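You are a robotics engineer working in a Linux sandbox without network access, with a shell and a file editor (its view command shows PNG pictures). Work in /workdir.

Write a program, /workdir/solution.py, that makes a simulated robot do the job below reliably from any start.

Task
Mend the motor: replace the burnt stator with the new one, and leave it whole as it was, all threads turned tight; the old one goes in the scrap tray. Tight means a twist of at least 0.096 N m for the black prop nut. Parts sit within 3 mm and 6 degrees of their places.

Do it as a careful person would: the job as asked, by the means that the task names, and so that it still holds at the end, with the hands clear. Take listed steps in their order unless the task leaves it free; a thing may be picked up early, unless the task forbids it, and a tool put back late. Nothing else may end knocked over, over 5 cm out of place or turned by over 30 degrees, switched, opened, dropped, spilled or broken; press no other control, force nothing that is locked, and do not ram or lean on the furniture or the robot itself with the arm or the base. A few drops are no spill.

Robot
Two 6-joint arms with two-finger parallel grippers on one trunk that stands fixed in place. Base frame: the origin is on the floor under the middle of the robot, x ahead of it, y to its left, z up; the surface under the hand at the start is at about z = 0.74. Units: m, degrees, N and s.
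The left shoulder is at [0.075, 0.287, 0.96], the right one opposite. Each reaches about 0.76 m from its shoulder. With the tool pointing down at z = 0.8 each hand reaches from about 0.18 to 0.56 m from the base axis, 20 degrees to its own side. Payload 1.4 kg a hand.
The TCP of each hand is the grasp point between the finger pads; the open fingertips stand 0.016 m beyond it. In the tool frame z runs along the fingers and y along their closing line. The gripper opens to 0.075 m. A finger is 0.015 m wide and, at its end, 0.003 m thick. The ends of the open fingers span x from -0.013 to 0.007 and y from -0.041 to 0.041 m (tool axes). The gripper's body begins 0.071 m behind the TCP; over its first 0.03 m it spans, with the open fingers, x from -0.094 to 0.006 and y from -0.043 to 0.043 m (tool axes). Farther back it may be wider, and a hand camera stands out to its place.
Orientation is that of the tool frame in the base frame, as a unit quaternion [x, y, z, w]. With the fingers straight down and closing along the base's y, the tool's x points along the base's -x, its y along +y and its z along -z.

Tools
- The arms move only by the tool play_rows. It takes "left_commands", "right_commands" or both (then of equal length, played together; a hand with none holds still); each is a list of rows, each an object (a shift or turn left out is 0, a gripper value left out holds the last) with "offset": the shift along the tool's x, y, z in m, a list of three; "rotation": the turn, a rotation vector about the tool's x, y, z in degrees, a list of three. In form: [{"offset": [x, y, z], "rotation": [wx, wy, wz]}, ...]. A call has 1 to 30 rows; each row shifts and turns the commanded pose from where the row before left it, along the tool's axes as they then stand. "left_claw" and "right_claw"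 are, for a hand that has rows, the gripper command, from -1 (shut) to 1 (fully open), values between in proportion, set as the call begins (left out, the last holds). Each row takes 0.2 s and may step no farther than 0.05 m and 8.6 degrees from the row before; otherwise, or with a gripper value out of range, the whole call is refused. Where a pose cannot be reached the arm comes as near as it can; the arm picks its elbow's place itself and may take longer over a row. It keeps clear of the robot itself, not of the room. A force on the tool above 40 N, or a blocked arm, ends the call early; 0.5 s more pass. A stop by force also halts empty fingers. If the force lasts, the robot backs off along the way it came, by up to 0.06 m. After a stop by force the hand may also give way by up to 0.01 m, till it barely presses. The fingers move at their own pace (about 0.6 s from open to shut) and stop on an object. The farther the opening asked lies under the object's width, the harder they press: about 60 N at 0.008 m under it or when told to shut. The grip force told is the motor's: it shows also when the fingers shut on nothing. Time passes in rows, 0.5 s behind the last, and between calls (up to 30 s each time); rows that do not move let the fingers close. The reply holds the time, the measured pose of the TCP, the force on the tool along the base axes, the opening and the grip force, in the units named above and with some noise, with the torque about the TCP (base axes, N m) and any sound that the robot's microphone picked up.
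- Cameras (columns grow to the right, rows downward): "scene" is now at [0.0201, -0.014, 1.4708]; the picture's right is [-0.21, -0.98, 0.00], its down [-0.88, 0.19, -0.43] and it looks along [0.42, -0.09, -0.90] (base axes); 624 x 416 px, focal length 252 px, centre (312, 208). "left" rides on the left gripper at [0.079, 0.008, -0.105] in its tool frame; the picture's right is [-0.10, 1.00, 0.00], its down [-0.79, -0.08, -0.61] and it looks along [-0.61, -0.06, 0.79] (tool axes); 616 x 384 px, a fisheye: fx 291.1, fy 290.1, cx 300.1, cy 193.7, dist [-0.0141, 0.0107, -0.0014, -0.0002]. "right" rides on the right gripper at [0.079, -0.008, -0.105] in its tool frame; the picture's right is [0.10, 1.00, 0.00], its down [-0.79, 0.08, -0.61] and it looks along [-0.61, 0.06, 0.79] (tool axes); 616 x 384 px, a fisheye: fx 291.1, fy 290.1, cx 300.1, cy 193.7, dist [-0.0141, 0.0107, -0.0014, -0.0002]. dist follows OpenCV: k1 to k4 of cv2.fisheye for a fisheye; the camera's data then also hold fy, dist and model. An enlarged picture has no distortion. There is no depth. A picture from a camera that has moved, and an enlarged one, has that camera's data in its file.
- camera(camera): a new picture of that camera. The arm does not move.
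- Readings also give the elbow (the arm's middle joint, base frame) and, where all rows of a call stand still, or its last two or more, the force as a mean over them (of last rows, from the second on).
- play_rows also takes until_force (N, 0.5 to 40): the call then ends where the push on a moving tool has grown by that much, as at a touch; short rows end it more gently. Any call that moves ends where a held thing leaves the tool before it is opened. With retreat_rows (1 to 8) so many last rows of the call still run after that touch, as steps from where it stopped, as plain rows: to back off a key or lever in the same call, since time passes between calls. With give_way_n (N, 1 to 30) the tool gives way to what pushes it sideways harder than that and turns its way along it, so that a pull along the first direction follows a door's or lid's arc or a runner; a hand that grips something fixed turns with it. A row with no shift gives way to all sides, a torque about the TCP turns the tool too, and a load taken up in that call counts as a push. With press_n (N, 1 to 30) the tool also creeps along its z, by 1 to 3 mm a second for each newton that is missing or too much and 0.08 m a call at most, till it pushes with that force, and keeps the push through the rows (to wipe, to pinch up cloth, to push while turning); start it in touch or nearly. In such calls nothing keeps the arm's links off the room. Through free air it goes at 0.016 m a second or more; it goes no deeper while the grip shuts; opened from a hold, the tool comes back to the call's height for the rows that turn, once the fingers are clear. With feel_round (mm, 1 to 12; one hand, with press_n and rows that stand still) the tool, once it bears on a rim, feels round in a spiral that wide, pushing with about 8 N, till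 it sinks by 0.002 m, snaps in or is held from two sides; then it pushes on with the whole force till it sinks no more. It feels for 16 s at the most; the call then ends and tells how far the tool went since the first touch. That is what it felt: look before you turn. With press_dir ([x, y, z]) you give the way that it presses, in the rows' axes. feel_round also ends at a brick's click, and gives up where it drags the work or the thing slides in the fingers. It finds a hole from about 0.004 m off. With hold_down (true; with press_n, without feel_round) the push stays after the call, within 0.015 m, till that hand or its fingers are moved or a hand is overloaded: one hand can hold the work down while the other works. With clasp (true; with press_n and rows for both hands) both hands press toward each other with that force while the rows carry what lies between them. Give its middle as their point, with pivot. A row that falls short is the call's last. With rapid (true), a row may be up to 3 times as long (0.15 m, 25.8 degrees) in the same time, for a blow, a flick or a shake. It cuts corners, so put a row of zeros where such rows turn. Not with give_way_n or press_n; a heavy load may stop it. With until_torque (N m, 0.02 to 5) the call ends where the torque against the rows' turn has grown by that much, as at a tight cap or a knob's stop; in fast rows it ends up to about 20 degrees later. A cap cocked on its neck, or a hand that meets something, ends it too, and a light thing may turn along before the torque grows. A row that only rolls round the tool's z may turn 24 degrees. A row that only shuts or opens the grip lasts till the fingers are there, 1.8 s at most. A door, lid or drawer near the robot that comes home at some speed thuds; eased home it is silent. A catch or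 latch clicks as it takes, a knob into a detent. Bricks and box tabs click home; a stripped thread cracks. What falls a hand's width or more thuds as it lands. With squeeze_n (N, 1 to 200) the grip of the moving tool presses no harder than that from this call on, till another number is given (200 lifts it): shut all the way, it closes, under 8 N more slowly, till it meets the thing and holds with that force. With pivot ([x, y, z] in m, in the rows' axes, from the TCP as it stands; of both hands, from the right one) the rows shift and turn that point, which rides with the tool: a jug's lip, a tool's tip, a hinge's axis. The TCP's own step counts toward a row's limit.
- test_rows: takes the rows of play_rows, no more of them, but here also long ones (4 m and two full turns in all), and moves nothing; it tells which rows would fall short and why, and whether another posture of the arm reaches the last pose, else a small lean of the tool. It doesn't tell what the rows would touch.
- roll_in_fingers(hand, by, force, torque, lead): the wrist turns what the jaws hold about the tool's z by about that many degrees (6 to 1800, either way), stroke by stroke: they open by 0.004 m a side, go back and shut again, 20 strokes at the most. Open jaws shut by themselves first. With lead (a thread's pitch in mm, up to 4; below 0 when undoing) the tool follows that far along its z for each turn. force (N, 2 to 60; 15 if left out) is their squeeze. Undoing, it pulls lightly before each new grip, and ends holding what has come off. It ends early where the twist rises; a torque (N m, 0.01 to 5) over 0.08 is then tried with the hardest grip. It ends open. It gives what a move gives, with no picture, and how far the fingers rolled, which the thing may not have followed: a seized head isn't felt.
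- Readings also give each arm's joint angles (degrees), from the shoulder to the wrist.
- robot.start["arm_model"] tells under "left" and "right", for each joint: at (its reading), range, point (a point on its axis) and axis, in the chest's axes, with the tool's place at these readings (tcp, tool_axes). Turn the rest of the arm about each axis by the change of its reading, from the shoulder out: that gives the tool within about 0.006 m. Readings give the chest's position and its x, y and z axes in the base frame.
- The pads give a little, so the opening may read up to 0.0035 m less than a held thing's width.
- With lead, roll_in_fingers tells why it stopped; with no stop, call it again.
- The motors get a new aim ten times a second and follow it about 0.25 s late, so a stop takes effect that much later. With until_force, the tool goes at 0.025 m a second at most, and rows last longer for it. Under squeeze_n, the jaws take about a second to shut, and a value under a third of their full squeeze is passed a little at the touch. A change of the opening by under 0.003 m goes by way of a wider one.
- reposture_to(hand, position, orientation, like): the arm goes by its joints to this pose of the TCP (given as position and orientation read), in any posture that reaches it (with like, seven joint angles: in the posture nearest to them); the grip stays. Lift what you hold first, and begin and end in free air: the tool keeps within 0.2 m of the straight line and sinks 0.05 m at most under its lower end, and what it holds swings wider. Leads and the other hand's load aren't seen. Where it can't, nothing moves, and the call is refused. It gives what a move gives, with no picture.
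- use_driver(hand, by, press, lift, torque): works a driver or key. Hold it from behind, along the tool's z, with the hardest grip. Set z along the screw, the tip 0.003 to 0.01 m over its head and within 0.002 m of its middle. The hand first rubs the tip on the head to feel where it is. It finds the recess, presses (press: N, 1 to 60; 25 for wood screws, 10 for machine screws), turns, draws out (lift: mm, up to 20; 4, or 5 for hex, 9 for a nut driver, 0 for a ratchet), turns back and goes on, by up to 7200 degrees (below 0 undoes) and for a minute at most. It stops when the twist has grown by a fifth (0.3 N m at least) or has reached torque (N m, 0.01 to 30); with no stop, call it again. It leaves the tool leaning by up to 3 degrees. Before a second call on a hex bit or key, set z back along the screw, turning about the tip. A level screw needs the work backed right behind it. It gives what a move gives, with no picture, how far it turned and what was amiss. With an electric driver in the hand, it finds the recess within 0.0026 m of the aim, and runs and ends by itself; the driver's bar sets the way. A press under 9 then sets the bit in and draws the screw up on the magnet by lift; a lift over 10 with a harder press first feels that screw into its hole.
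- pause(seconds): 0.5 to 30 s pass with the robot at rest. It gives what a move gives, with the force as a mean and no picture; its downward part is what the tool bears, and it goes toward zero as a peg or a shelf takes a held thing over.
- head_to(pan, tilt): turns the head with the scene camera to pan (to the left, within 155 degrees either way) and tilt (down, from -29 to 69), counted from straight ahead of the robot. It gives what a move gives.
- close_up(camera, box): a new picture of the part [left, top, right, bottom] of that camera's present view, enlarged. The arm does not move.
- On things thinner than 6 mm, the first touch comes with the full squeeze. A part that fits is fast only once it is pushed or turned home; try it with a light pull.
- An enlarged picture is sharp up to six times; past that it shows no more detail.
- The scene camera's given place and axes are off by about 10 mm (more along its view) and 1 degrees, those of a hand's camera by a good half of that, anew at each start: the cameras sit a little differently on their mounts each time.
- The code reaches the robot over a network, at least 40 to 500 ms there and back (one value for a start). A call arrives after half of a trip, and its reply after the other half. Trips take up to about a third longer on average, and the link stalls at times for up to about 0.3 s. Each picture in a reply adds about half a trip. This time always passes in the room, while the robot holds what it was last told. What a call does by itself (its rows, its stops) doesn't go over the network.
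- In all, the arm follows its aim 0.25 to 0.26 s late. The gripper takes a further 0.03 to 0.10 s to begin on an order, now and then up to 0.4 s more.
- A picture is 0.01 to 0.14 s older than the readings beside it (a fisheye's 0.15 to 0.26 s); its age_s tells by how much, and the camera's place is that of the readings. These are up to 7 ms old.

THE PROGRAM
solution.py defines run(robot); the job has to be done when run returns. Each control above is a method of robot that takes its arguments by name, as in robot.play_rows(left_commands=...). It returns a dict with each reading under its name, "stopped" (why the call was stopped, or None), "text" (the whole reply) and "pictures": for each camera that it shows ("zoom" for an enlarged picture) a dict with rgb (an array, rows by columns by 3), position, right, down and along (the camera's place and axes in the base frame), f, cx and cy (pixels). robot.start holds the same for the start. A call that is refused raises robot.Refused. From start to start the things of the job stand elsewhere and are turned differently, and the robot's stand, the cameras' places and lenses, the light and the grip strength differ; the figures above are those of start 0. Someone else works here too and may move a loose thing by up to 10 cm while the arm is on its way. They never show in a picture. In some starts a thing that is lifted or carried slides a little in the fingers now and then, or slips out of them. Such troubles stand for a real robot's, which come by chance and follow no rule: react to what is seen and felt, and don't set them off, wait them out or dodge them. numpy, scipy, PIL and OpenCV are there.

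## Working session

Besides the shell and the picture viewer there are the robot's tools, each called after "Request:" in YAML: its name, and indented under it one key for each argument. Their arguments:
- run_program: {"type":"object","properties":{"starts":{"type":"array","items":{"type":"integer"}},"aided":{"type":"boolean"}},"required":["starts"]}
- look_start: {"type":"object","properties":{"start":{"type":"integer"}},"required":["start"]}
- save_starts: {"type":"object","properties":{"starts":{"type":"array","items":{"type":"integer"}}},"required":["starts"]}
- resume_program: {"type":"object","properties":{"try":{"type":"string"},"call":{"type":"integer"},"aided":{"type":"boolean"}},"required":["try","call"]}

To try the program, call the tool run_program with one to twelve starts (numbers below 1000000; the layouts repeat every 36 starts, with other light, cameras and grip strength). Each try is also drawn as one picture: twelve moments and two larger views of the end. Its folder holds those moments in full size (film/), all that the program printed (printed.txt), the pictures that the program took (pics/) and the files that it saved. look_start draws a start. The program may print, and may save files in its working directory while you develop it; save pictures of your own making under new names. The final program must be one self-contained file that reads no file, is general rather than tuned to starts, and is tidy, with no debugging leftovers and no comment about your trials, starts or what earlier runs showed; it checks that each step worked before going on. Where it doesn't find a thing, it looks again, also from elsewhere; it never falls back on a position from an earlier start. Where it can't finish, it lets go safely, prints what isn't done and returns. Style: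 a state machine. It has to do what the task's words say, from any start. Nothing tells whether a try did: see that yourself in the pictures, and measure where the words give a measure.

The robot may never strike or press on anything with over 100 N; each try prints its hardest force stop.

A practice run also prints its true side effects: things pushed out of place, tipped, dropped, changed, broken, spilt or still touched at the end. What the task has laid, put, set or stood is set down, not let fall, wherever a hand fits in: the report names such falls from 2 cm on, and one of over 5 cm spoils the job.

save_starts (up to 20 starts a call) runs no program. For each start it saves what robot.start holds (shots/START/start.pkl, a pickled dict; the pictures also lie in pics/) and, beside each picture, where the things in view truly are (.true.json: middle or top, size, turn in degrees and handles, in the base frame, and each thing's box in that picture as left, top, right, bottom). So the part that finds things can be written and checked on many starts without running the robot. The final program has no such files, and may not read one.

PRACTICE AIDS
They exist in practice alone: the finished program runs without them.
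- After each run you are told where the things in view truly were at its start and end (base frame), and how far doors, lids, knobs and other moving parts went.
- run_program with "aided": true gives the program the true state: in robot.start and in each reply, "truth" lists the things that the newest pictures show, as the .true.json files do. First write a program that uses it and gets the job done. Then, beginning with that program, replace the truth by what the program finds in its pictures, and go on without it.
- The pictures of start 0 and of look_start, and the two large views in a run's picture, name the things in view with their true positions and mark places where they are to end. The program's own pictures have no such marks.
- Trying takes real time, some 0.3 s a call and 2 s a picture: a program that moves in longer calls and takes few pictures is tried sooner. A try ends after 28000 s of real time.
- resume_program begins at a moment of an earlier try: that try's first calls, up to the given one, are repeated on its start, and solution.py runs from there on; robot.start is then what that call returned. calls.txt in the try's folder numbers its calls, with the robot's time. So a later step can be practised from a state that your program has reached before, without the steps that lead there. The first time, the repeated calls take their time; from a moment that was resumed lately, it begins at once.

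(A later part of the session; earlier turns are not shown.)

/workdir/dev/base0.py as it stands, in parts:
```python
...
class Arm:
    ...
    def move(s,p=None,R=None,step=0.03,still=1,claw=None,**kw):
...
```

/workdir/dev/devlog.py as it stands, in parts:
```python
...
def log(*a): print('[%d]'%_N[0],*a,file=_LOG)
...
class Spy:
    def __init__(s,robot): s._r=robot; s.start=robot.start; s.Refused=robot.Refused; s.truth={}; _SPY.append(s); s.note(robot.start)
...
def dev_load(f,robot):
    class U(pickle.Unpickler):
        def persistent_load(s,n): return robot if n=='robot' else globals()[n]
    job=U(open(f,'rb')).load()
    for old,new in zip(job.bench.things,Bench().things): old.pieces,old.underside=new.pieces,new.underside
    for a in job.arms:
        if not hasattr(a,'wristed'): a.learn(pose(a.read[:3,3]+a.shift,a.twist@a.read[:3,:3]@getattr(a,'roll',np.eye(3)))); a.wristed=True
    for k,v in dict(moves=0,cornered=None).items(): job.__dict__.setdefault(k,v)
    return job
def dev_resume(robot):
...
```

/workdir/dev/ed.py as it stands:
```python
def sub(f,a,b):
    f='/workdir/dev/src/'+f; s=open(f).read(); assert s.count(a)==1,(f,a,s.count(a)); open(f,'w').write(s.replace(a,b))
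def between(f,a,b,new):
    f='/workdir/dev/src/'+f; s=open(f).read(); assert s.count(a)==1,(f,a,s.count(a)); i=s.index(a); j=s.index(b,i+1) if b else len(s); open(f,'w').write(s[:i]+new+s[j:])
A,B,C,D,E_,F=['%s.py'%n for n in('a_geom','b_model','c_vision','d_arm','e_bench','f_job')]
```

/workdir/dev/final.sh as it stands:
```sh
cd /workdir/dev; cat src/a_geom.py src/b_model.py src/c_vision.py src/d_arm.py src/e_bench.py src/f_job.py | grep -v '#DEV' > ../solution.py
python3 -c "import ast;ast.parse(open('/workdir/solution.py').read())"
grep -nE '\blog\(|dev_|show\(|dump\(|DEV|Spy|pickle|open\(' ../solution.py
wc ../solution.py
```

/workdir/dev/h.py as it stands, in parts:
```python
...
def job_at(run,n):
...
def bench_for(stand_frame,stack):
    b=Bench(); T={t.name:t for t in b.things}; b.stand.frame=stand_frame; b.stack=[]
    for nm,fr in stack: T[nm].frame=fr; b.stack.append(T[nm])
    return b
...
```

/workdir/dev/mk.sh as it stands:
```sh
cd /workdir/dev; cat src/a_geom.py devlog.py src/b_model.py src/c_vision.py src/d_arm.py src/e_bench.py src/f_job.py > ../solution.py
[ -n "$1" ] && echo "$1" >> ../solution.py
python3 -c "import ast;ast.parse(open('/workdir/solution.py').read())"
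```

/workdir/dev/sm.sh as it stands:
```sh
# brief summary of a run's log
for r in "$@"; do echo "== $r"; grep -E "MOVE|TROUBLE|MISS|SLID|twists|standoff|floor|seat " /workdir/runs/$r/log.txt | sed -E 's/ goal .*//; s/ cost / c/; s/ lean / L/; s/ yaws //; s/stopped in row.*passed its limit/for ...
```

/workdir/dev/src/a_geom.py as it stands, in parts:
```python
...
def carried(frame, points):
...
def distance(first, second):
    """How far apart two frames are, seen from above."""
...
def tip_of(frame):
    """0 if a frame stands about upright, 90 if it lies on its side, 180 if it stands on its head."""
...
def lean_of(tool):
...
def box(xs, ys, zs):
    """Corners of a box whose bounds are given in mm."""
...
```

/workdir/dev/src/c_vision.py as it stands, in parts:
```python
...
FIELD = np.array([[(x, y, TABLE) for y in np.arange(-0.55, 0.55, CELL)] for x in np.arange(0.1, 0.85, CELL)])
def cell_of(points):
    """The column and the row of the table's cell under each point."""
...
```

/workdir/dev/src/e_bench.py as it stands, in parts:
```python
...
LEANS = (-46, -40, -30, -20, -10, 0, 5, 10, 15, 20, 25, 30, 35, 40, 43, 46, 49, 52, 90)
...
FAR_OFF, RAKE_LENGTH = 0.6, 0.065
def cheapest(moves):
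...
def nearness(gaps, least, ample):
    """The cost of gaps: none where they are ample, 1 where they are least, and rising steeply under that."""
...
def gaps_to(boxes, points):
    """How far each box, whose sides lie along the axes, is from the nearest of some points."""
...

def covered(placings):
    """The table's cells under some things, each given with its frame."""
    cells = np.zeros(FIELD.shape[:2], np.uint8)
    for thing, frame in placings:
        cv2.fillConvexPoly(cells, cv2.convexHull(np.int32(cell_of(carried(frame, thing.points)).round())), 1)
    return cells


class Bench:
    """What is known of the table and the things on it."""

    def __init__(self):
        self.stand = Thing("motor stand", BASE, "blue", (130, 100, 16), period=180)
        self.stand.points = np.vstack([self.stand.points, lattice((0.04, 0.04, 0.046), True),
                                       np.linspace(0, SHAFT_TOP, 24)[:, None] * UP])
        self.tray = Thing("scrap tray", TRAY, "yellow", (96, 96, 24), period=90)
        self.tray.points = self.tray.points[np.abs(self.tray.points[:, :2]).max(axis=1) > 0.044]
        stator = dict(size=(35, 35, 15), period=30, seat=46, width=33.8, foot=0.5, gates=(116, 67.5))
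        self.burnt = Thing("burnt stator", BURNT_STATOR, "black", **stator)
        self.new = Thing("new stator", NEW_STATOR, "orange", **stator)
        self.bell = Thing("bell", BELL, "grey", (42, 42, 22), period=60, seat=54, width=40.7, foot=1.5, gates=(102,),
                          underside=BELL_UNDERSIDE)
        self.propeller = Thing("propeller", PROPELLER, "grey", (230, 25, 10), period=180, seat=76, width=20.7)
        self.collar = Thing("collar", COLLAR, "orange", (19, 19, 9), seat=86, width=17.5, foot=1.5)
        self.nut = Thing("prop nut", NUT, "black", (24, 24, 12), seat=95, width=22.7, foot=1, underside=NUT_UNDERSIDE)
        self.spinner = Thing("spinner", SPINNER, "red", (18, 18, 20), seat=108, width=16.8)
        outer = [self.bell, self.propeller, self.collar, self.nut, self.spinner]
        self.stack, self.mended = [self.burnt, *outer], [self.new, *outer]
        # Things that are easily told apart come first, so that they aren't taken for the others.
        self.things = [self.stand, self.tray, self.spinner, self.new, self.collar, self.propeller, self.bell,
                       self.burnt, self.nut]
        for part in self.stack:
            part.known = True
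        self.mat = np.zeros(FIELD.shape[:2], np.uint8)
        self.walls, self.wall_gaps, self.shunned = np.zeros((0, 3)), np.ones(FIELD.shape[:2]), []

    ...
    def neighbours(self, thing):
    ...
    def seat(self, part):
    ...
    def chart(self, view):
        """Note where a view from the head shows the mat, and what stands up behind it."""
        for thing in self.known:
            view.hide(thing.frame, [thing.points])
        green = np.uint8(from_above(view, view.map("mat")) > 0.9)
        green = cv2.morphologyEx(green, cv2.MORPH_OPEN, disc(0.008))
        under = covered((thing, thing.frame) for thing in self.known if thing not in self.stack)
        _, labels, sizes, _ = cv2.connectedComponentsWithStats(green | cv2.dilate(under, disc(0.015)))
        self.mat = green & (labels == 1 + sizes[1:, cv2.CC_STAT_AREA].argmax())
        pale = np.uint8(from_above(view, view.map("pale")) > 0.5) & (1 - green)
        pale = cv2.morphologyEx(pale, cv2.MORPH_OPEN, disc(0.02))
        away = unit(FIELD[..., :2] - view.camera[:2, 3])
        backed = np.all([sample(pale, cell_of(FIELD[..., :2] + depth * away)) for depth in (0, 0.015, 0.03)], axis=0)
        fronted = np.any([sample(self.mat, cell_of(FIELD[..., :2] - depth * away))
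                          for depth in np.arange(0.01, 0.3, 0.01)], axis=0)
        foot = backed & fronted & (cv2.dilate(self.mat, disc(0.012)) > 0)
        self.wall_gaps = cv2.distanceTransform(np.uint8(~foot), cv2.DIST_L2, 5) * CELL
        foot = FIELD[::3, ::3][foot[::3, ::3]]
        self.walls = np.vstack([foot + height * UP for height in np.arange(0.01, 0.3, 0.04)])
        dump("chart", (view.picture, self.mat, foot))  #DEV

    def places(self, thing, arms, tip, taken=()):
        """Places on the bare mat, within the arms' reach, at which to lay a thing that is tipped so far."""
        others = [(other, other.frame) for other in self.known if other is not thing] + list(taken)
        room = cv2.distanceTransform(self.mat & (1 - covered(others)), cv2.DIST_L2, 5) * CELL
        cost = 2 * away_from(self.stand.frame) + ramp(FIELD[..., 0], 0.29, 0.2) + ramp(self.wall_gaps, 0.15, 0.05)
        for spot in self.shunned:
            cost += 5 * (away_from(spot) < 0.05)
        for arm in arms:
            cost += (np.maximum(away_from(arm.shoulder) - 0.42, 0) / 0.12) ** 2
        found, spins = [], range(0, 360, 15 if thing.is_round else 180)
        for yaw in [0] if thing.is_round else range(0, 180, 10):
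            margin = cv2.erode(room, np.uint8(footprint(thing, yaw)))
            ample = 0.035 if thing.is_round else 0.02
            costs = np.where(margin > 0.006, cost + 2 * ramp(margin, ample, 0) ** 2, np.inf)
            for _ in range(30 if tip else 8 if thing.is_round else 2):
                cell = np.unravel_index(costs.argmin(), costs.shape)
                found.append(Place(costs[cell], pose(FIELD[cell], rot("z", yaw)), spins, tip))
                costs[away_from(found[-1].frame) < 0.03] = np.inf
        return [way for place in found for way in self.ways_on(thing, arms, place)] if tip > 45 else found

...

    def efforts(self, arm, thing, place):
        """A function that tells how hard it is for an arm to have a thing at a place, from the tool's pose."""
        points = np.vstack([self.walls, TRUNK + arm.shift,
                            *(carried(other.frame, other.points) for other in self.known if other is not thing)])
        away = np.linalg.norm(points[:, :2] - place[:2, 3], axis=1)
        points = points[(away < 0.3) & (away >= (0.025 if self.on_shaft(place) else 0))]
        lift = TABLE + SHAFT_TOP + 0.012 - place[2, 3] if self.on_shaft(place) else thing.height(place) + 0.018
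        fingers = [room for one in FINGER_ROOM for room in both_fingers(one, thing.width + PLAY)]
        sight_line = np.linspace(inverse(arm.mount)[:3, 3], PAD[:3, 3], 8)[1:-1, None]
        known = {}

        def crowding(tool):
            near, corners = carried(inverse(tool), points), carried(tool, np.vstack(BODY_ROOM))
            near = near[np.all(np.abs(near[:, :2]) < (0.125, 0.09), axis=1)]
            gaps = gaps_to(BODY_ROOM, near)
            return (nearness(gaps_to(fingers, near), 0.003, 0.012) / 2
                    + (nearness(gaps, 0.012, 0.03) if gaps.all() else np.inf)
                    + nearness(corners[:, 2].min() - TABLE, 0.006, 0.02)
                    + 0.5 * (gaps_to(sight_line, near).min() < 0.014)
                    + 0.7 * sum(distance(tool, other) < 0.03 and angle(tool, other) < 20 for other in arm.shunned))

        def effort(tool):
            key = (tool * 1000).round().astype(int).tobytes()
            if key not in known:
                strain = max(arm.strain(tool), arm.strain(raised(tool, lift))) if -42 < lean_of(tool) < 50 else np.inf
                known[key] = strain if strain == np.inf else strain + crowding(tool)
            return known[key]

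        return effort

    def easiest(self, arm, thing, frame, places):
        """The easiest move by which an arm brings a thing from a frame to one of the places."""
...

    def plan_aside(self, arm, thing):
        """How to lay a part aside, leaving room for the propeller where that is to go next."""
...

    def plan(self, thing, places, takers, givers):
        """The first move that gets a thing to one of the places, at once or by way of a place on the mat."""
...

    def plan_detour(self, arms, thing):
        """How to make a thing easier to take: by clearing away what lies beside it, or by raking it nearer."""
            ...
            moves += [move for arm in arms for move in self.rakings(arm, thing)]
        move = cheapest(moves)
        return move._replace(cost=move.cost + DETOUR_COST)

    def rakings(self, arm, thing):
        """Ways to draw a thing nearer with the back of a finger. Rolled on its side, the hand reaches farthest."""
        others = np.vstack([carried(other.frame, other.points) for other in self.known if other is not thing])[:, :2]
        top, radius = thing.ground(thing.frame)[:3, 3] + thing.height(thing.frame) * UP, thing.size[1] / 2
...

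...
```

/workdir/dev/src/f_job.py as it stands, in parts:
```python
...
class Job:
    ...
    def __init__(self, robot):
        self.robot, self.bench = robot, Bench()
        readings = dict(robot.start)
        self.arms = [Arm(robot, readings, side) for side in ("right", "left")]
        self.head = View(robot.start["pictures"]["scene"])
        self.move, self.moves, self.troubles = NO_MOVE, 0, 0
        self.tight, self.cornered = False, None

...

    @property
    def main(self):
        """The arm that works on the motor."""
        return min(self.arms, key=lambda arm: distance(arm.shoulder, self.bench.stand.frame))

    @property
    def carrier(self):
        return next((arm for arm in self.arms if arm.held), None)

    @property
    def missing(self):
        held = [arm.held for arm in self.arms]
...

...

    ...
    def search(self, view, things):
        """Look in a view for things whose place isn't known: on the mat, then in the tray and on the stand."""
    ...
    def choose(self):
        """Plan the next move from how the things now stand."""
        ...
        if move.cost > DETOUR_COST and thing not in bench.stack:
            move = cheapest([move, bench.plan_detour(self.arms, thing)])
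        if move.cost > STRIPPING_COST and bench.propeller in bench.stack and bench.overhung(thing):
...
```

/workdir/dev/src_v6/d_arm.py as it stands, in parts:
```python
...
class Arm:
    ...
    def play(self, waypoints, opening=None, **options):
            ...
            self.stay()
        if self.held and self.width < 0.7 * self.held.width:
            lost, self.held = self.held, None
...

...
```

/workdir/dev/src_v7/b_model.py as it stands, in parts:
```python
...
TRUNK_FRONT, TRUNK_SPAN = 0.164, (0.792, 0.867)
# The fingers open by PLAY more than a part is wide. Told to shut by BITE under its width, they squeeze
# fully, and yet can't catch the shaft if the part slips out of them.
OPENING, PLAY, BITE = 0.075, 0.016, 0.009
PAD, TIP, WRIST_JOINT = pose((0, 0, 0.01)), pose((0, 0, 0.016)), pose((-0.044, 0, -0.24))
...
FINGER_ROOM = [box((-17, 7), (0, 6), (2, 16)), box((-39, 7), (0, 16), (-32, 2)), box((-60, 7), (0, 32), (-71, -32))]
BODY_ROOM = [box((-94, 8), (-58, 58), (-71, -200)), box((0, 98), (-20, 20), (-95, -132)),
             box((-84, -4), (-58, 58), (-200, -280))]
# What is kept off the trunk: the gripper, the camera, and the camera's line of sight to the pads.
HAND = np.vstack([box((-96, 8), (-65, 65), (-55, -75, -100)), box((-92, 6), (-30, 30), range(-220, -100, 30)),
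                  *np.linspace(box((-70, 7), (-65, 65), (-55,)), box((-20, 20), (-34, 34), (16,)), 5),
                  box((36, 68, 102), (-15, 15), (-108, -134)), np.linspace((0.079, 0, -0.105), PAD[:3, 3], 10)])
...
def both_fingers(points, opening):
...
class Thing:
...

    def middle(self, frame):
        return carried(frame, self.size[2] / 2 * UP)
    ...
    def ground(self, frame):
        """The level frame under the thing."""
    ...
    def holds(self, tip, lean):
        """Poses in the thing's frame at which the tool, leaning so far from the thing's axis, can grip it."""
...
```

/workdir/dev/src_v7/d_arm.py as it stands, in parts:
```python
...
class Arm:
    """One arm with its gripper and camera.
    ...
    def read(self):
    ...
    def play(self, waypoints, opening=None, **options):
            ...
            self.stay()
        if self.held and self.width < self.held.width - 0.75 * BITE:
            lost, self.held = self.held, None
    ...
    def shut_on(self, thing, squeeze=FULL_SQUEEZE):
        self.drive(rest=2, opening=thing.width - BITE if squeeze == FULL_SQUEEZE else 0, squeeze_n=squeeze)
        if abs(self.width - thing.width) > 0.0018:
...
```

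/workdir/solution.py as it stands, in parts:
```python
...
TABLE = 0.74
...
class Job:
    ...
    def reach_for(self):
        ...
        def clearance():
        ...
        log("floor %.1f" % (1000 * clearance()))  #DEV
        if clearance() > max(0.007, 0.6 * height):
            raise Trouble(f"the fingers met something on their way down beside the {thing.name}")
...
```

```bash
cd /workdir/dev && for r in ../runs/058* ../runs/061*; do grep "squeeze_n': 200" $r/log.txt | sed -E 's/.* w //' | awk '$1>22&&$1<24{s+=$2;n++}END{printf "%.0f ",s/n}'; done; echo; cat > e_tmp.py <<'EOF'
from ed import *
sub(B,'''             box((-84, -4), (-58, 58), (-200, -280))]
''','''             box((-84, -4), (-58, 58), (-200, -280))]
# The rail on which the fingers run is the hand's lowest part when they point toward the robot.
RAIL = box((-98, -60), (-62, 62), (-55, -71))
''')
sub(B,'''    def middle(self, frame):''','''    @property
    def cloud(self):
        """Points that fill the thing where it stands."""
        return carried(self.frame, self.points)

    @property
    def finger_room(self):
        """The room that the fingers take up when they are open round the thing."""
        return [room for one in FINGER_ROOM for room in both_fingers(one, self.width + PLAY)]

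    def middle(self, frame):''')
between(E_,"def covered(","class Bench",'''def covered(clouds):
    """The table's cells under some clouds of points."""
    cells = np.zeros(FIELD.shape[:2], np.uint8)
    for cloud in clouds:
        cv2.fillConvexPoly(cells, cv2.convexHull(np.int32(cell_of(cloud).round())), 1)
    return cells


''')
sub(E_,"    def __init__(self):\n        self.stand","    def __init__(self, arms):\n        self.arms = arms\n        self.stand")
sub(E_,"covered((thing, thing.frame) for thing in self.known if thing not in self.stack)","covered(thing.cloud for thing in self.known if thing not in self.stack)")
sub(E_,"others = [(other, other.frame) for other in self.known if other is not thing] + list(taken)","others = [other.cloud for other in self.known if other is not thing] + list(taken)")
sub(E_,'''    def efforts(self, arm, thing, place):''','''    def efforts(self, arm, thing, place, ignored=()):''')
sub(E_,'''*(carried(other.frame, other.points) for other in self.known if other is not thing)])
        away''','''*(other.cloud for other in self.known if other is not thing and other not in ignored)])
        away''')
sub(E_,'''        fingers = [room for one in FINGER_ROOM for room in both_fingers(one, thing.width + PLAY)]
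''','''        fingers = thing.finger_room
''')
sub(E_,'''            gaps = gaps_to(BODY_ROOM, near)
            return (nearness(gaps_to(fingers, near), 0.003, 0.012) / 2
                    + (nearness(gaps, 0.012, 0.03) if gaps.all() else np.inf)
''','''            gaps, rail_gap = gaps_to(BODY_ROOM, near), gaps_to([RAIL], near)
            return (nearness(gaps_to(fingers, near), 0.003, 0.012) / 2 + nearness(rail_gap, 0.003, 0.012)
                    + (nearness(gaps, 0.012, 0.03) if gaps.all() and rail_gap.all() else np.inf)
''')
between(E_,"    def plan_aside(","    def plan(",'''    def hand_room(self, thing):
        """The hand's low points in the grip on a thing that would be the easiest without the loose parts."""
        efforts = [self.efforts(arm, thing, thing.frame, self.loose) for arm in self.arms]
        tools = [thing.frame @ hold for lean in sorted(LEANS, key=abs) for hold in thing.holds(tip_of(thing.frame), lean)]
        tool = min(tools, key=lambda tool: (lean_of(tool) / 30) ** 2 + min(effort(tool) for effort in efforts))
        points = carried(tool, np.vstack([RAIL, *thing.finger_room]))
        return points[points[:, 2] < thing.ground(thing.frame)[2, 3] + 0.04]

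    def plan_aside(self, arm, thing, wanted=None):
        """How to lay a part aside, leaving room for the propeller and for the hand at the new stator or a wanted part."""
        taken = [self.hand_room(part) for part in self.loose if part in (self.new, wanted) and part is not thing]
        if thing is not self.propeller:
            goal = self.plan_aside(arm, self.propeller).goal if self.propeller in self.stack else None
            taken.append(carried(self.seat(self.propeller) if goal is None else goal, self.propeller.points))
        return self.easiest(arm, thing, thing.frame, self.places(thing, [arm], tip_of(thing.frame), taken))

''')
between(E_,"    def plan_detour(","        move = cheapest(moves)\n        return move._replace",'''    def plan_detour(self, thing):
        """How to make a thing easier to take: by clearing away what is in the hand's way, or by raking it nearer."""
        room = covered([self.hand_room(thing)])
        moves = [self.plan_aside(arm, part, thing) for arm in self.arms for part in self.loose
                 if part in self.neighbours(thing) or part is not thing and (room & covered([part.cloud])).any()]
        if all(distance(arm.shoulder, thing.frame) > FAR_OFF for arm in self.arms):
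            moves += [move for arm in self.arms for move in self.rakings(arm, thing)]
''')
sub(E_,"np.vstack([carried(other.frame, other.points) for other in self.known if other is not thing])[:, :2]","np.vstack([other.cloud for other in self.known if other is not thing])[:, :2]")
sub(F,'''        self.robot, self.bench = robot, Bench()
        readings = dict(robot.start)
        self.arms = [Arm(robot, readings, side) for side in ("right", "left")]
''','''        readings = dict(robot.start)
        self.arms = [Arm(robot, readings, side) for side in ("right", "left")]
        self.robot, self.bench = robot, Bench(self.arms)
''')
sub(F,"bench.plan_detour(self.arms, thing)","bench.plan_detour(thing)")
EOF
./py e_tmp.py && sed -i 's/Bench().things/Bench(None).things/; s/^    return job$/    job.bench.arms=job.arms; return job/' devlog.py && sed -i 's/b=Bench();/b=Bench(None);/' h.py && sh mk.sh && time ./py p2.py 2>&1 | cut -c1-120 | awk 'NF>2'
```

```text
59 59 56 59 54 60 49 47 46 49 48 48 54 51 
0 12s nuR1.5/0 beR1.7/5 buR3.7/5 
1 10s buR4.4/10 neL3.6/20 
2 8s nuR1.9/0 neL3.9/15 
3 9s beR1.8/20 buR4.6/15 
4 11s buR3.0/10 
5 9s nuR1.2/0 coR1.9/-10 beR1.7/0 
6 13s buR4.4/5 buR2.3/35s27 neR1.4/25s24 
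8 11s buR3.5/5 neR2.1/25s23 
10 7s neR5.3/-30 ['new stator']
12 7s neL4.7/43 
14 9s buR2.2/25s20 
15 13s buR5.1/5 buL2.0/30s27 
18 8s buR2.7/5 
19 11s buR2.7/10 
21 11s beR1.9/0 buR5.0/15 buL1.9/30 
22 10s buR4.4/15 buL1.7/30s28 
23 9s neR2.3/25 
25 10s buL2.9/-20 neL24.8/-30s16 ['new stator']
26 10s buR2.3/25s18 
28 9s buR4.1/5 neR1.4/25s24 
31 10s buR3.7/0 
32 10s nuR1.7/20 buR3.5/10 nuR1.7/20 
33 20s buR10.1/5 buL5.7/46s14 neR20.6/0s10 PULL neR6.5/0 PULL neR4.6/35 
34 13s buR4.2/0 
real	4m8.701s
user	6m52.950s
sys	0m3.118s
```

```bash
cd /workdir/dev && cat > e_tmp.py <<'EOF'
from ed import *
sub(B,"""# The fingers open by PLAY more than a part is wide. Told to shut by BITE under its width, they squeeze
# fully, and yet can't catch the shaft if the part slips out of them.
OPENING, PLAY, BITE = 0.075, 0.016, 0.009""","""# The fingers open by PLAY more than a part is wide. Told to shut to the share BITE of its width, they
# squeeze hard, and yet can't catch the shaft if the part slips out of them.
OPENING, PLAY, BITE = 0.075, 0.016, 0.45""")
sub(D,"if self.held and self.width < self.held.width - 0.75 * BITE:","if self.held and self.width < 0.7 * self.held.width:")
sub(D,"opening=thing.width - BITE if","opening=BITE * thing.width if")
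sub(E_,'''        tools = [thing.frame @ hold for lean in sorted(LEANS, key=abs) for hold in thing.holds(tip_of(thing.frame), lean)]
''','''        tools = [thing.frame @ hold for lean in sorted(LEANS, key=abs)
                 for hold in thing.holds(tip_of(thing.frame), lean)]
''')
sub(E_,"How to lay a part aside, leaving room for the propeller and for the hand at the new stator or a wanted part.","How to lay a part aside, leaving room for the propeller, and to take the new stator or a wanted part.")
EOF
./py e_tmp.py && sh mk.sh "DEV_TROUBLES=10" && grep -h "MOVE new" ../runs/061_start133/log.txt | cut -c1-70; cat > w3.py <<'EOF'
from h import *
S.log=lambda *a:print(*a[:5]) if a[0]=='MOVE' else 0
for run,pat in (('061_start133','MOVE new'),('061_start118','MOVE new'),('061_start137','MOVE new')):
    n=int(re.search(r'\[(\d+)\] '+pat,open('/workdir/runs/%s/log.txt'%run).read()).group(1))
    job=job_at(run,n); job.bring_out=lambda a:0; job.choose()
EOF
./py w3.py
```

```text
[292] MOVE new stator left cost 0.04 lean -0 yaws [7, -74] goal [0.396
MOVE new stator left cost 0.04 lean -0
MOVE new stator right cost 7.07 lean 5
MOVE new stator right cost 4.97 lean -20
```

Request:
run_program:
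  starts: [118,154]
  aided: true

```text
start 118: the program ran to its end; ended at 1357 s after 755 calls; force stops 0; side effects: none; picture: runs/062_start118/film.png
truly, at the start (base frame, m): motor test stand middle [0.386, -0.17, 0.798], turned -177.0 degrees; stator middle [0.187, -0.264, 0.748], turned -74.0 degrees; motor bell middle [0.386, -0.17, 0.805], turned -177.0 degrees; long propeller middle [0.386, -0.17, 0.821], turned -87.0 degrees; orange collar middle [0.386, -0.17, 0.83], turned -177.0 degrees; black prop nut middle [0.386, -0.17, 0.841], turned -177.0 degrees; red spinner middle [0.386, -0.17, 0.858], turned -177.0 degrees; burnt stator middle [0.386, -0.17, 0.794], turned -177.0 degrees; scrap top [0.483, 0.019, 0.744], turned -135.0 degrees; motor leaflet middle [0.535, -0.345, 0.873], turned -134.0 degrees; scrap tray middle [0.483, 0.019, 0.752], turned -135.0 degrees; red motor arm middle [0.269, -0.54, 0.76], turned -45.0 degrees; silver motor arm middle [0.225, -0.584, 0.76], turned -45.0 degrees
truly, at the end (base frame, m): motor test stand middle [0.386, -0.17, 0.798], turned -177.0 degrees; stator middle [0.385, -0.17, 0.794], turned 153.0 degrees; motor bell middle [0.386, -0.17, 0.805], turned -176.0 degrees; long propeller middle [0.386, -0.17, 0.821], turned -86.0 degrees; orange collar middle [0.386, -0.17, 0.83], turned -176.0 degrees; black prop nut middle [0.386, -0.17, 0.841], turned -85.0 degrees; red spinner middle [0.386, -0.17, 0.858], turned -176.0 degrees; burnt stator middle [0.482, 0.017, 0.752], turned -165.0 degrees; scrap top [0.483, 0.019, 0.744], turned -135.0 degrees; red motor arm middle [0.269, -0.54, 0.76], turned -45.0 degrees; silver motor arm middle [0.225, -0.584, 0.76], turned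 -45.0 degrees; silver motor arm middle [0.181, -0.628, 0.76], turned -45.0 degrees; motor leaflet middle [0.535, -0.345, 0.873], turned -134.0 degrees; blue flight controller middle [0.368, -0.648, 0.744], turned -135.0 degrees; red motor arm middle [0.138, -0.672, 0.76], turned -45.0 degrees; green canopy middle [0.318, -0.711, 0.75], turned -135.0 degrees
pick_up: the fingers met something on their way down beside the new stator
The motor is mended, and the burnt stator lies in the scrap tray.

start 154: the program ran to its end; ended at 1261 s after 704 calls; force stops 0; side effects: none; picture: runs/062_start154/film.png
truly, at the start (base frame, m): motor test stand middle [0.386, -0.17, 0.798], turned -177.0 degrees; stator middle [0.186, -0.264, 0.748], turned -74.0 degrees; motor bell middle [0.386, -0.17, 0.805], turned -177.0 degrees; long propeller middle [0.386, -0.17, 0.821], turned -87.0 degrees; orange collar middle [0.386, -0.17, 0.83], turned -177.0 degrees; black prop nut middle [0.386, -0.17, 0.841], turned -177.0 degrees; red spinner middle [0.386, -0.17, 0.858], turned -177.0 degrees; burnt stator middle [0.386, -0.17, 0.794], turned -177.0 degrees; scrap top [0.483, 0.019, 0.744], turned -135.0 degrees; motor leaflet middle [0.535, -0.345, 0.873], turned -134.0 degrees; red motor arm middle [0.269, -0.54, 0.76], turned -45.0 degrees; silver motor arm middle [0.225, -0.584, 0.76], turned -45.0 degrees; scrap tray middle [0.483, 0.019, 0.752], turned -135.0 degrees; blue flight controller middle [0.368, -0.648, 0.744], turned -135.0 degrees; silver motor arm middle [0.181, -0.628, 0.76], turned -45.0 degrees; green canopy middle [0.318, -0.711, 0.75], turned -135.0 degrees
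truly, at the end (base frame, m): motor test stand middle [0.386, -0.17, 0.798], turned -177.0 degrees; stator middle [0.385, -0.17, 0.794], turned 153.0 degrees; motor bell middle [0.386, -0.17, 0.805], turned -177.0 degrees; long propeller middle [0.386, -0.17, 0.821], turned -87.0 degrees; orange collar middle [0.386, -0.17, 0.83], turned -177.0 degrees; black prop nut middle [0.386, -0.17, 0.841], turned -87.0 degrees; red spinner middle [0.386, -0.17, 0.858], turned -176.0 degrees; burnt stator middle [0.483, 0.017, 0.752], turned -165.0 degrees; scrap top [0.483, 0.019, 0.744], turned -135.0 degrees; red motor arm middle [0.269, -0.54, 0.76], turned -45.0 degrees; silver motor arm middle [0.225, -0.584, 0.76], turned -45.0 degrees; silver motor arm middle [0.181, -0.628, 0.76], turned -45.0 degrees; motor leaflet middle [0.535, -0.345, 0.873], turned -134.0 degrees; blue flight controller middle [0.368, -0.648, 0.744], turned -135.0 degrees; red motor arm middle [0.137, -0.672, 0.76], turned -45.0 degrees; green canopy middle [0.318, -0.711, 0.75], turned -135.0 degrees
The motor is mended, and the burnt stator lies in the scrap tray.
```

```bash
cd /workdir/runs; for r in 062*; do grep "squeeze_n': 200" $r/log.txt | sed -E 's/.* w //' | awk '{k=int($1); if(!(k in s)){s[k]=1; printf "%s/%s ",$1,$2}}'; grep STATE $r/log.txt | tail -1; done; sed -n '/MOVE new stator/,/STATE lay_down/p' 062_start118/log.txt | grep -v "recognise\|STATE\|mat shares" | head -28 | cut -c1-170;  sh ../dev/sm.sh 062_start154 | grep "new stator"; ls -l --time-style=full-iso 062*/st/0000.pkl 062*/film.png | awk '{print $7,$9}'
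```

```text
16.8/46.4 22.6/52.5 17.8/52.9 20.9/53.6 40.6/53.3 33.6/52.9 [750] STATE check spinner cpu 66
16.8/46.5 22.4/53.6 17.8/53.0 20.6/52.7 40.6/53.1 33.6/53.4 [699] STATE check spinner cpu 48
[290] MOVE new stator right cost 3.63 lean -30 yaws [-14, -105] goal [ 0.285 -0.265  0.74 ] -105
 .291 r 16 {'right_claw': 0.328} t 555.4 p [ 185.9 -270.3  799.4] lag [-1.5 -1.   0.5] [-0.   0.2  0.6] F [-0.22, -0.09, 0.18] Tz 0.02 w 49.7 0.1 
 .293 r 8  t 558.7 p [ 178.5 -271.8  761.4] lag [-1.   0.6  2.2] [-0.1  0.3 -0.5] F [-0.05, 0.09, 0.5] Tz -0.02 w 49.7 0.1 
 .294 r 7  t 560.9 p [ 176.4 -272.1  748.2] lag [-2.9  0.4  6.2] [-0.1  1.3 -0.5] F [4.21, -0.59, 9.29] Tz 0.1 w 49.7 0.2 
 .295 r 3  t 562.3 p [ 176.8 -271.9  749.1] lag [-2.7  0.5  1. ] [-0.2  0.8 -0.3] F [1.03, 0.22, -0.67] Tz -0.01 w 49.7 0.1 
[295] floor 9.8
[295] TROUBLE the fingers met something on their way down beside the new stator
 .296 r 15  t 566.1 p [ 220.6 -405.4 1008.8] lag [ 1.8  0.3 -0.7] [ 0.1 -0.1 -0.6] F [-0.35, -0.26, -0.35] Tz -0.01 w 49.7 0.1 
[297] MOVE new stator right cost 11.56 lean -40 yaws [-13, -105] goal [ 0.285 -0.265  0.74 ] -105
 .298 r 17 {'right_claw': 0.328} t 571.4 p [ 183.4 -273.2  794.7] lag [-1.9 -0.8  3.4] [0.1 0.5 0.6] F [-0.32, -0.28, 0.68] Tz 0.02 w 49.7 0.0 
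 .300 r 6  t 574.2 p [ 177.  -273.7  767.8] lag [-1.5 -0.9  2.5] [-0.   0.4  0.3] F [-0.36, -0.09, 0.82] Tz 0.05 w 49.7 0.2 
 .301 r 7  t 576.4 p [ 176.8 -273.9  752.5] lag [-1.7 -1.1  4.6] [-0.1  0.8  0.1] F [-0.77, 0.55, 4.38] Tz 0.09 w 49.7 0.0 
 .302 r 3  t 577.8 p [ 177.2 -273.6  753.6] lag [-1.4 -0.8  1.1] [-0.1  0.5  0.2] F [0.72, 0.05, -1.01] Tz 0.01 w 49.7 0.1 
[302] floor 8.2
 .303 r 3  t 579.2 p [ 178.3 -273.3  755.2] lag [-0.3 -0.6 -0.2] [-0.1  0.   0.3] F [0.61, -0.09, -0.95] Tz 0.04 w 49.7 0.0 
[305]       TRUTH stator [0.186, -0.264] [0.74, 0.756] yaw -74.0 tilt 0
 .305 r 2 {'squeeze_n': 200, 'right_claw': -0.594} t 581.4 p [ 178.1 -273.3  755.3] lag [-0.5 -0.6 -0.1] [-0.1  0.   0.3] F [0.64, -0.25, 0.02] Tz 0.01 w 33.6 52.3 
[306]       TRUTH stator [0.188, -0.264] [0.761, 0.778] yaw -74.0 tilt 1
 .306 r 6  t 583.4 p [ 180.3 -273.1  777. ] lag [ 1.5 -0.4 -3.4] [ 0.1 -0.9  0.2] F [0.46, -0.19, -1.67] Tz 0.01 w 33.6 52.9 
[307] hold [-0.7 -0.1 16.3] [ 0.2 40.  -0.1]
[323] MOVE new stator right cost 0.12 lean -0 yaws [46, 3] goal [ 0.3836 -0.1746  0.786 ] -147
 .324 r 18 {'right_claw': 0.328} t 618.4 p [ 285.7 -262.5  800.1] lag [-0.8  0.6  2. ] [ 0.4  0.2 -0.7] F [-0.05, -0.05, 0.69] Tz -0.01 w 49.7 0.0 
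 .326 r 7  t 621.6 p [ 286.3 -264.5  765. ] lag [-1.4  1.   0.6] [0.3 0.3 0.3] F [-0.11, 0.24, 0.76] Tz 0.0 w 49.7 0.0 
 .327 r 6  t 623.6 p [ 286.  -264.8  749.5] lag [-1.7  0.7  0.5] [0.3 0.3 0.1] F [-0.52, 0.32, 0.75] Tz -0.01 w 49.7 0.0 
 .328 r 3  t 625.0 p [ 286.  -265.1  747.6] lag [-1.7  0.4  0.6] [0.3 0.2 0. ] F [-0.05, -0.05, 1.09] Tz -0.01 w 49.7 0.1 
 .329 r 3  t 626.4 p [ 285.2 -265.   745.8] lag [-2.5  0.4  0.8] [0.2 0.5 0.1] F [-0.39, 0.04, 0.93] Tz 0.0 w 49.7 0.1 
 .330 r 3  t 627.8 p [ 285.1 -264.6  744.6] lag [-2.7  0.8  1.6] [0.2 0.4 0.2] F [-0.78, 0.14, 1.83] Tz 0.02 w 49.7 0.0 
 .331 r 3  t 629.1 p [ 285.  -265.   744.2] lag [-2.8  0.4  3.2] [-0.1  0.4  0.3] F [-1.88, 1.04, 10.34] Tz 0.04 w 49.4 0.0 
[287] MOVE new stator right c3.72 L-30[-13, -105]; floor 2.7; floor -0.2;
[315] MOVE new stator right c0.03 L-0[45, 4]; floor -0.3; seat -0.1; standoff -0.0 yaw -150.0;
00:00:00.000000000 062_start118/film.png
16:04:23.158420438 062_start118/st/0000.pkl
00:00:00.000000000 062_start154/film.png
16:04:22.650420460 062_start154/st/0000.pkl
```

```bash
cd /workdir/dev && cat > e_tmp.py <<'EOF'
from ed import *
sub(F,"        if clearance() > max(0.007, 0.6 * height):","        if clearance() > max(0.007, 0.6 * height) and arm.tips > TABLE + 0.004:")
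EOF
./py e_tmp.py && sh final.sh && awk 'length>120{print FNR": "$0}' ../solution.py; python3 un.py; grep -n "#" ../solution.py | cut -c1-140; cp ../solution.py final_v2.py; rm -rf src_v7; cp -r src src_v7
```

```text
399:                "any": lambda: np.log(self.colours + 0.1) @ (1.2 * np.eye(3) - 0.2),
 1885 11627 95405 ../solution.py
undefined set()
22:# ---------------------------------------------------------------- geometry
134:# ---------------------------------------------------------------- what the robot and the things look like
137:# The top of the trunk is a slab that overhangs the table.
140:# The fingers open by PLAY more than a part is wide. Told to shut to the share BITE of its width, they
141:# squeeze hard, and yet can't catch the shaft if the part slips out of them.
145:# The outline of one finger in tool axes, y counted from its pad: up the pad's edge, down the back.
152:# The room that the hand takes up: each finger from its tip to its root; the gripper's body, the camera, the wrist.
156:# The rail on which the fingers run is the hand's lowest part when they point toward the robot.
158:# What is kept off the trunk: the gripper, the camera, and the camera's line of sight to the pads.
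163:# A convex piece of a thing. Its outline shows in the named colour; a solid one hides those after it.
306:        # The mere corners of steeply leaning fingers would squeeze a fallen part out, so they go past its middle.
327:# ---------------------------------------------------------------- pictures
329:# How far a guessed pose may be off, along its x, y and z in m and about them in radians,
330:# and by how many pixels shade and blur may swell the outline.
338:# A patch of pixels wider than the strokes of the lettering on the stand.
552:    # The tray's outline is the only edge of its colour, so it can be sought from afar.
581:# The table's surface as a grid of cells.
621:    # Close to its last place, a thing may also have got onto the next mat or the white line between the two.
645:    # A glint may outshine the colour, so a very good fit counts without it.
666:    # From low down, a slight error in the height would be a large one in the distance.
712:# ---------------------------------------------------------------- the arms
722:# With less length than this to spare, the elbow is nearly straight and the tool strays from its readings.
819:    # ---- reach
860:    # ---- moves
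987:    # ---- the hand's camera
1027:# ---------------------------------------------------------------- the bench, and plans for moving things on it
1029:# To move a thing: the arm puts the tool at hold in the thing's frame, and carries or rakes it to goal.
1032:# A thing may be put on frame, turned by any of the spins and tipped by tip.
1085:        # Things that are easily told apart come first, so that they aren't taken for the others.
1118:        # Which way up a fallen part lies shows badly from afar, so that is left to the hand that reaches for it.
1171:    # ---- the table
1225:        # A part sinks the last few degrees by itself, but the bell stays on its edge only if it is set square.
1228:    # ---- plans
1348:# ---------------------------------------------------------------- the job
1350:# The nut is run down with a light squeeze, under which the fingers slip once it is snug. It counts as
1351:# tight from 0.096 N m, and is turned to well over that, as the joints' friction shows in the reading.
1397:    # ---- looking
1517:    # ---- steps that several states share
1616:    # ---- states
1626:        # A stray part may have pushed others, and close gaps come out right only where one picture places all.
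```

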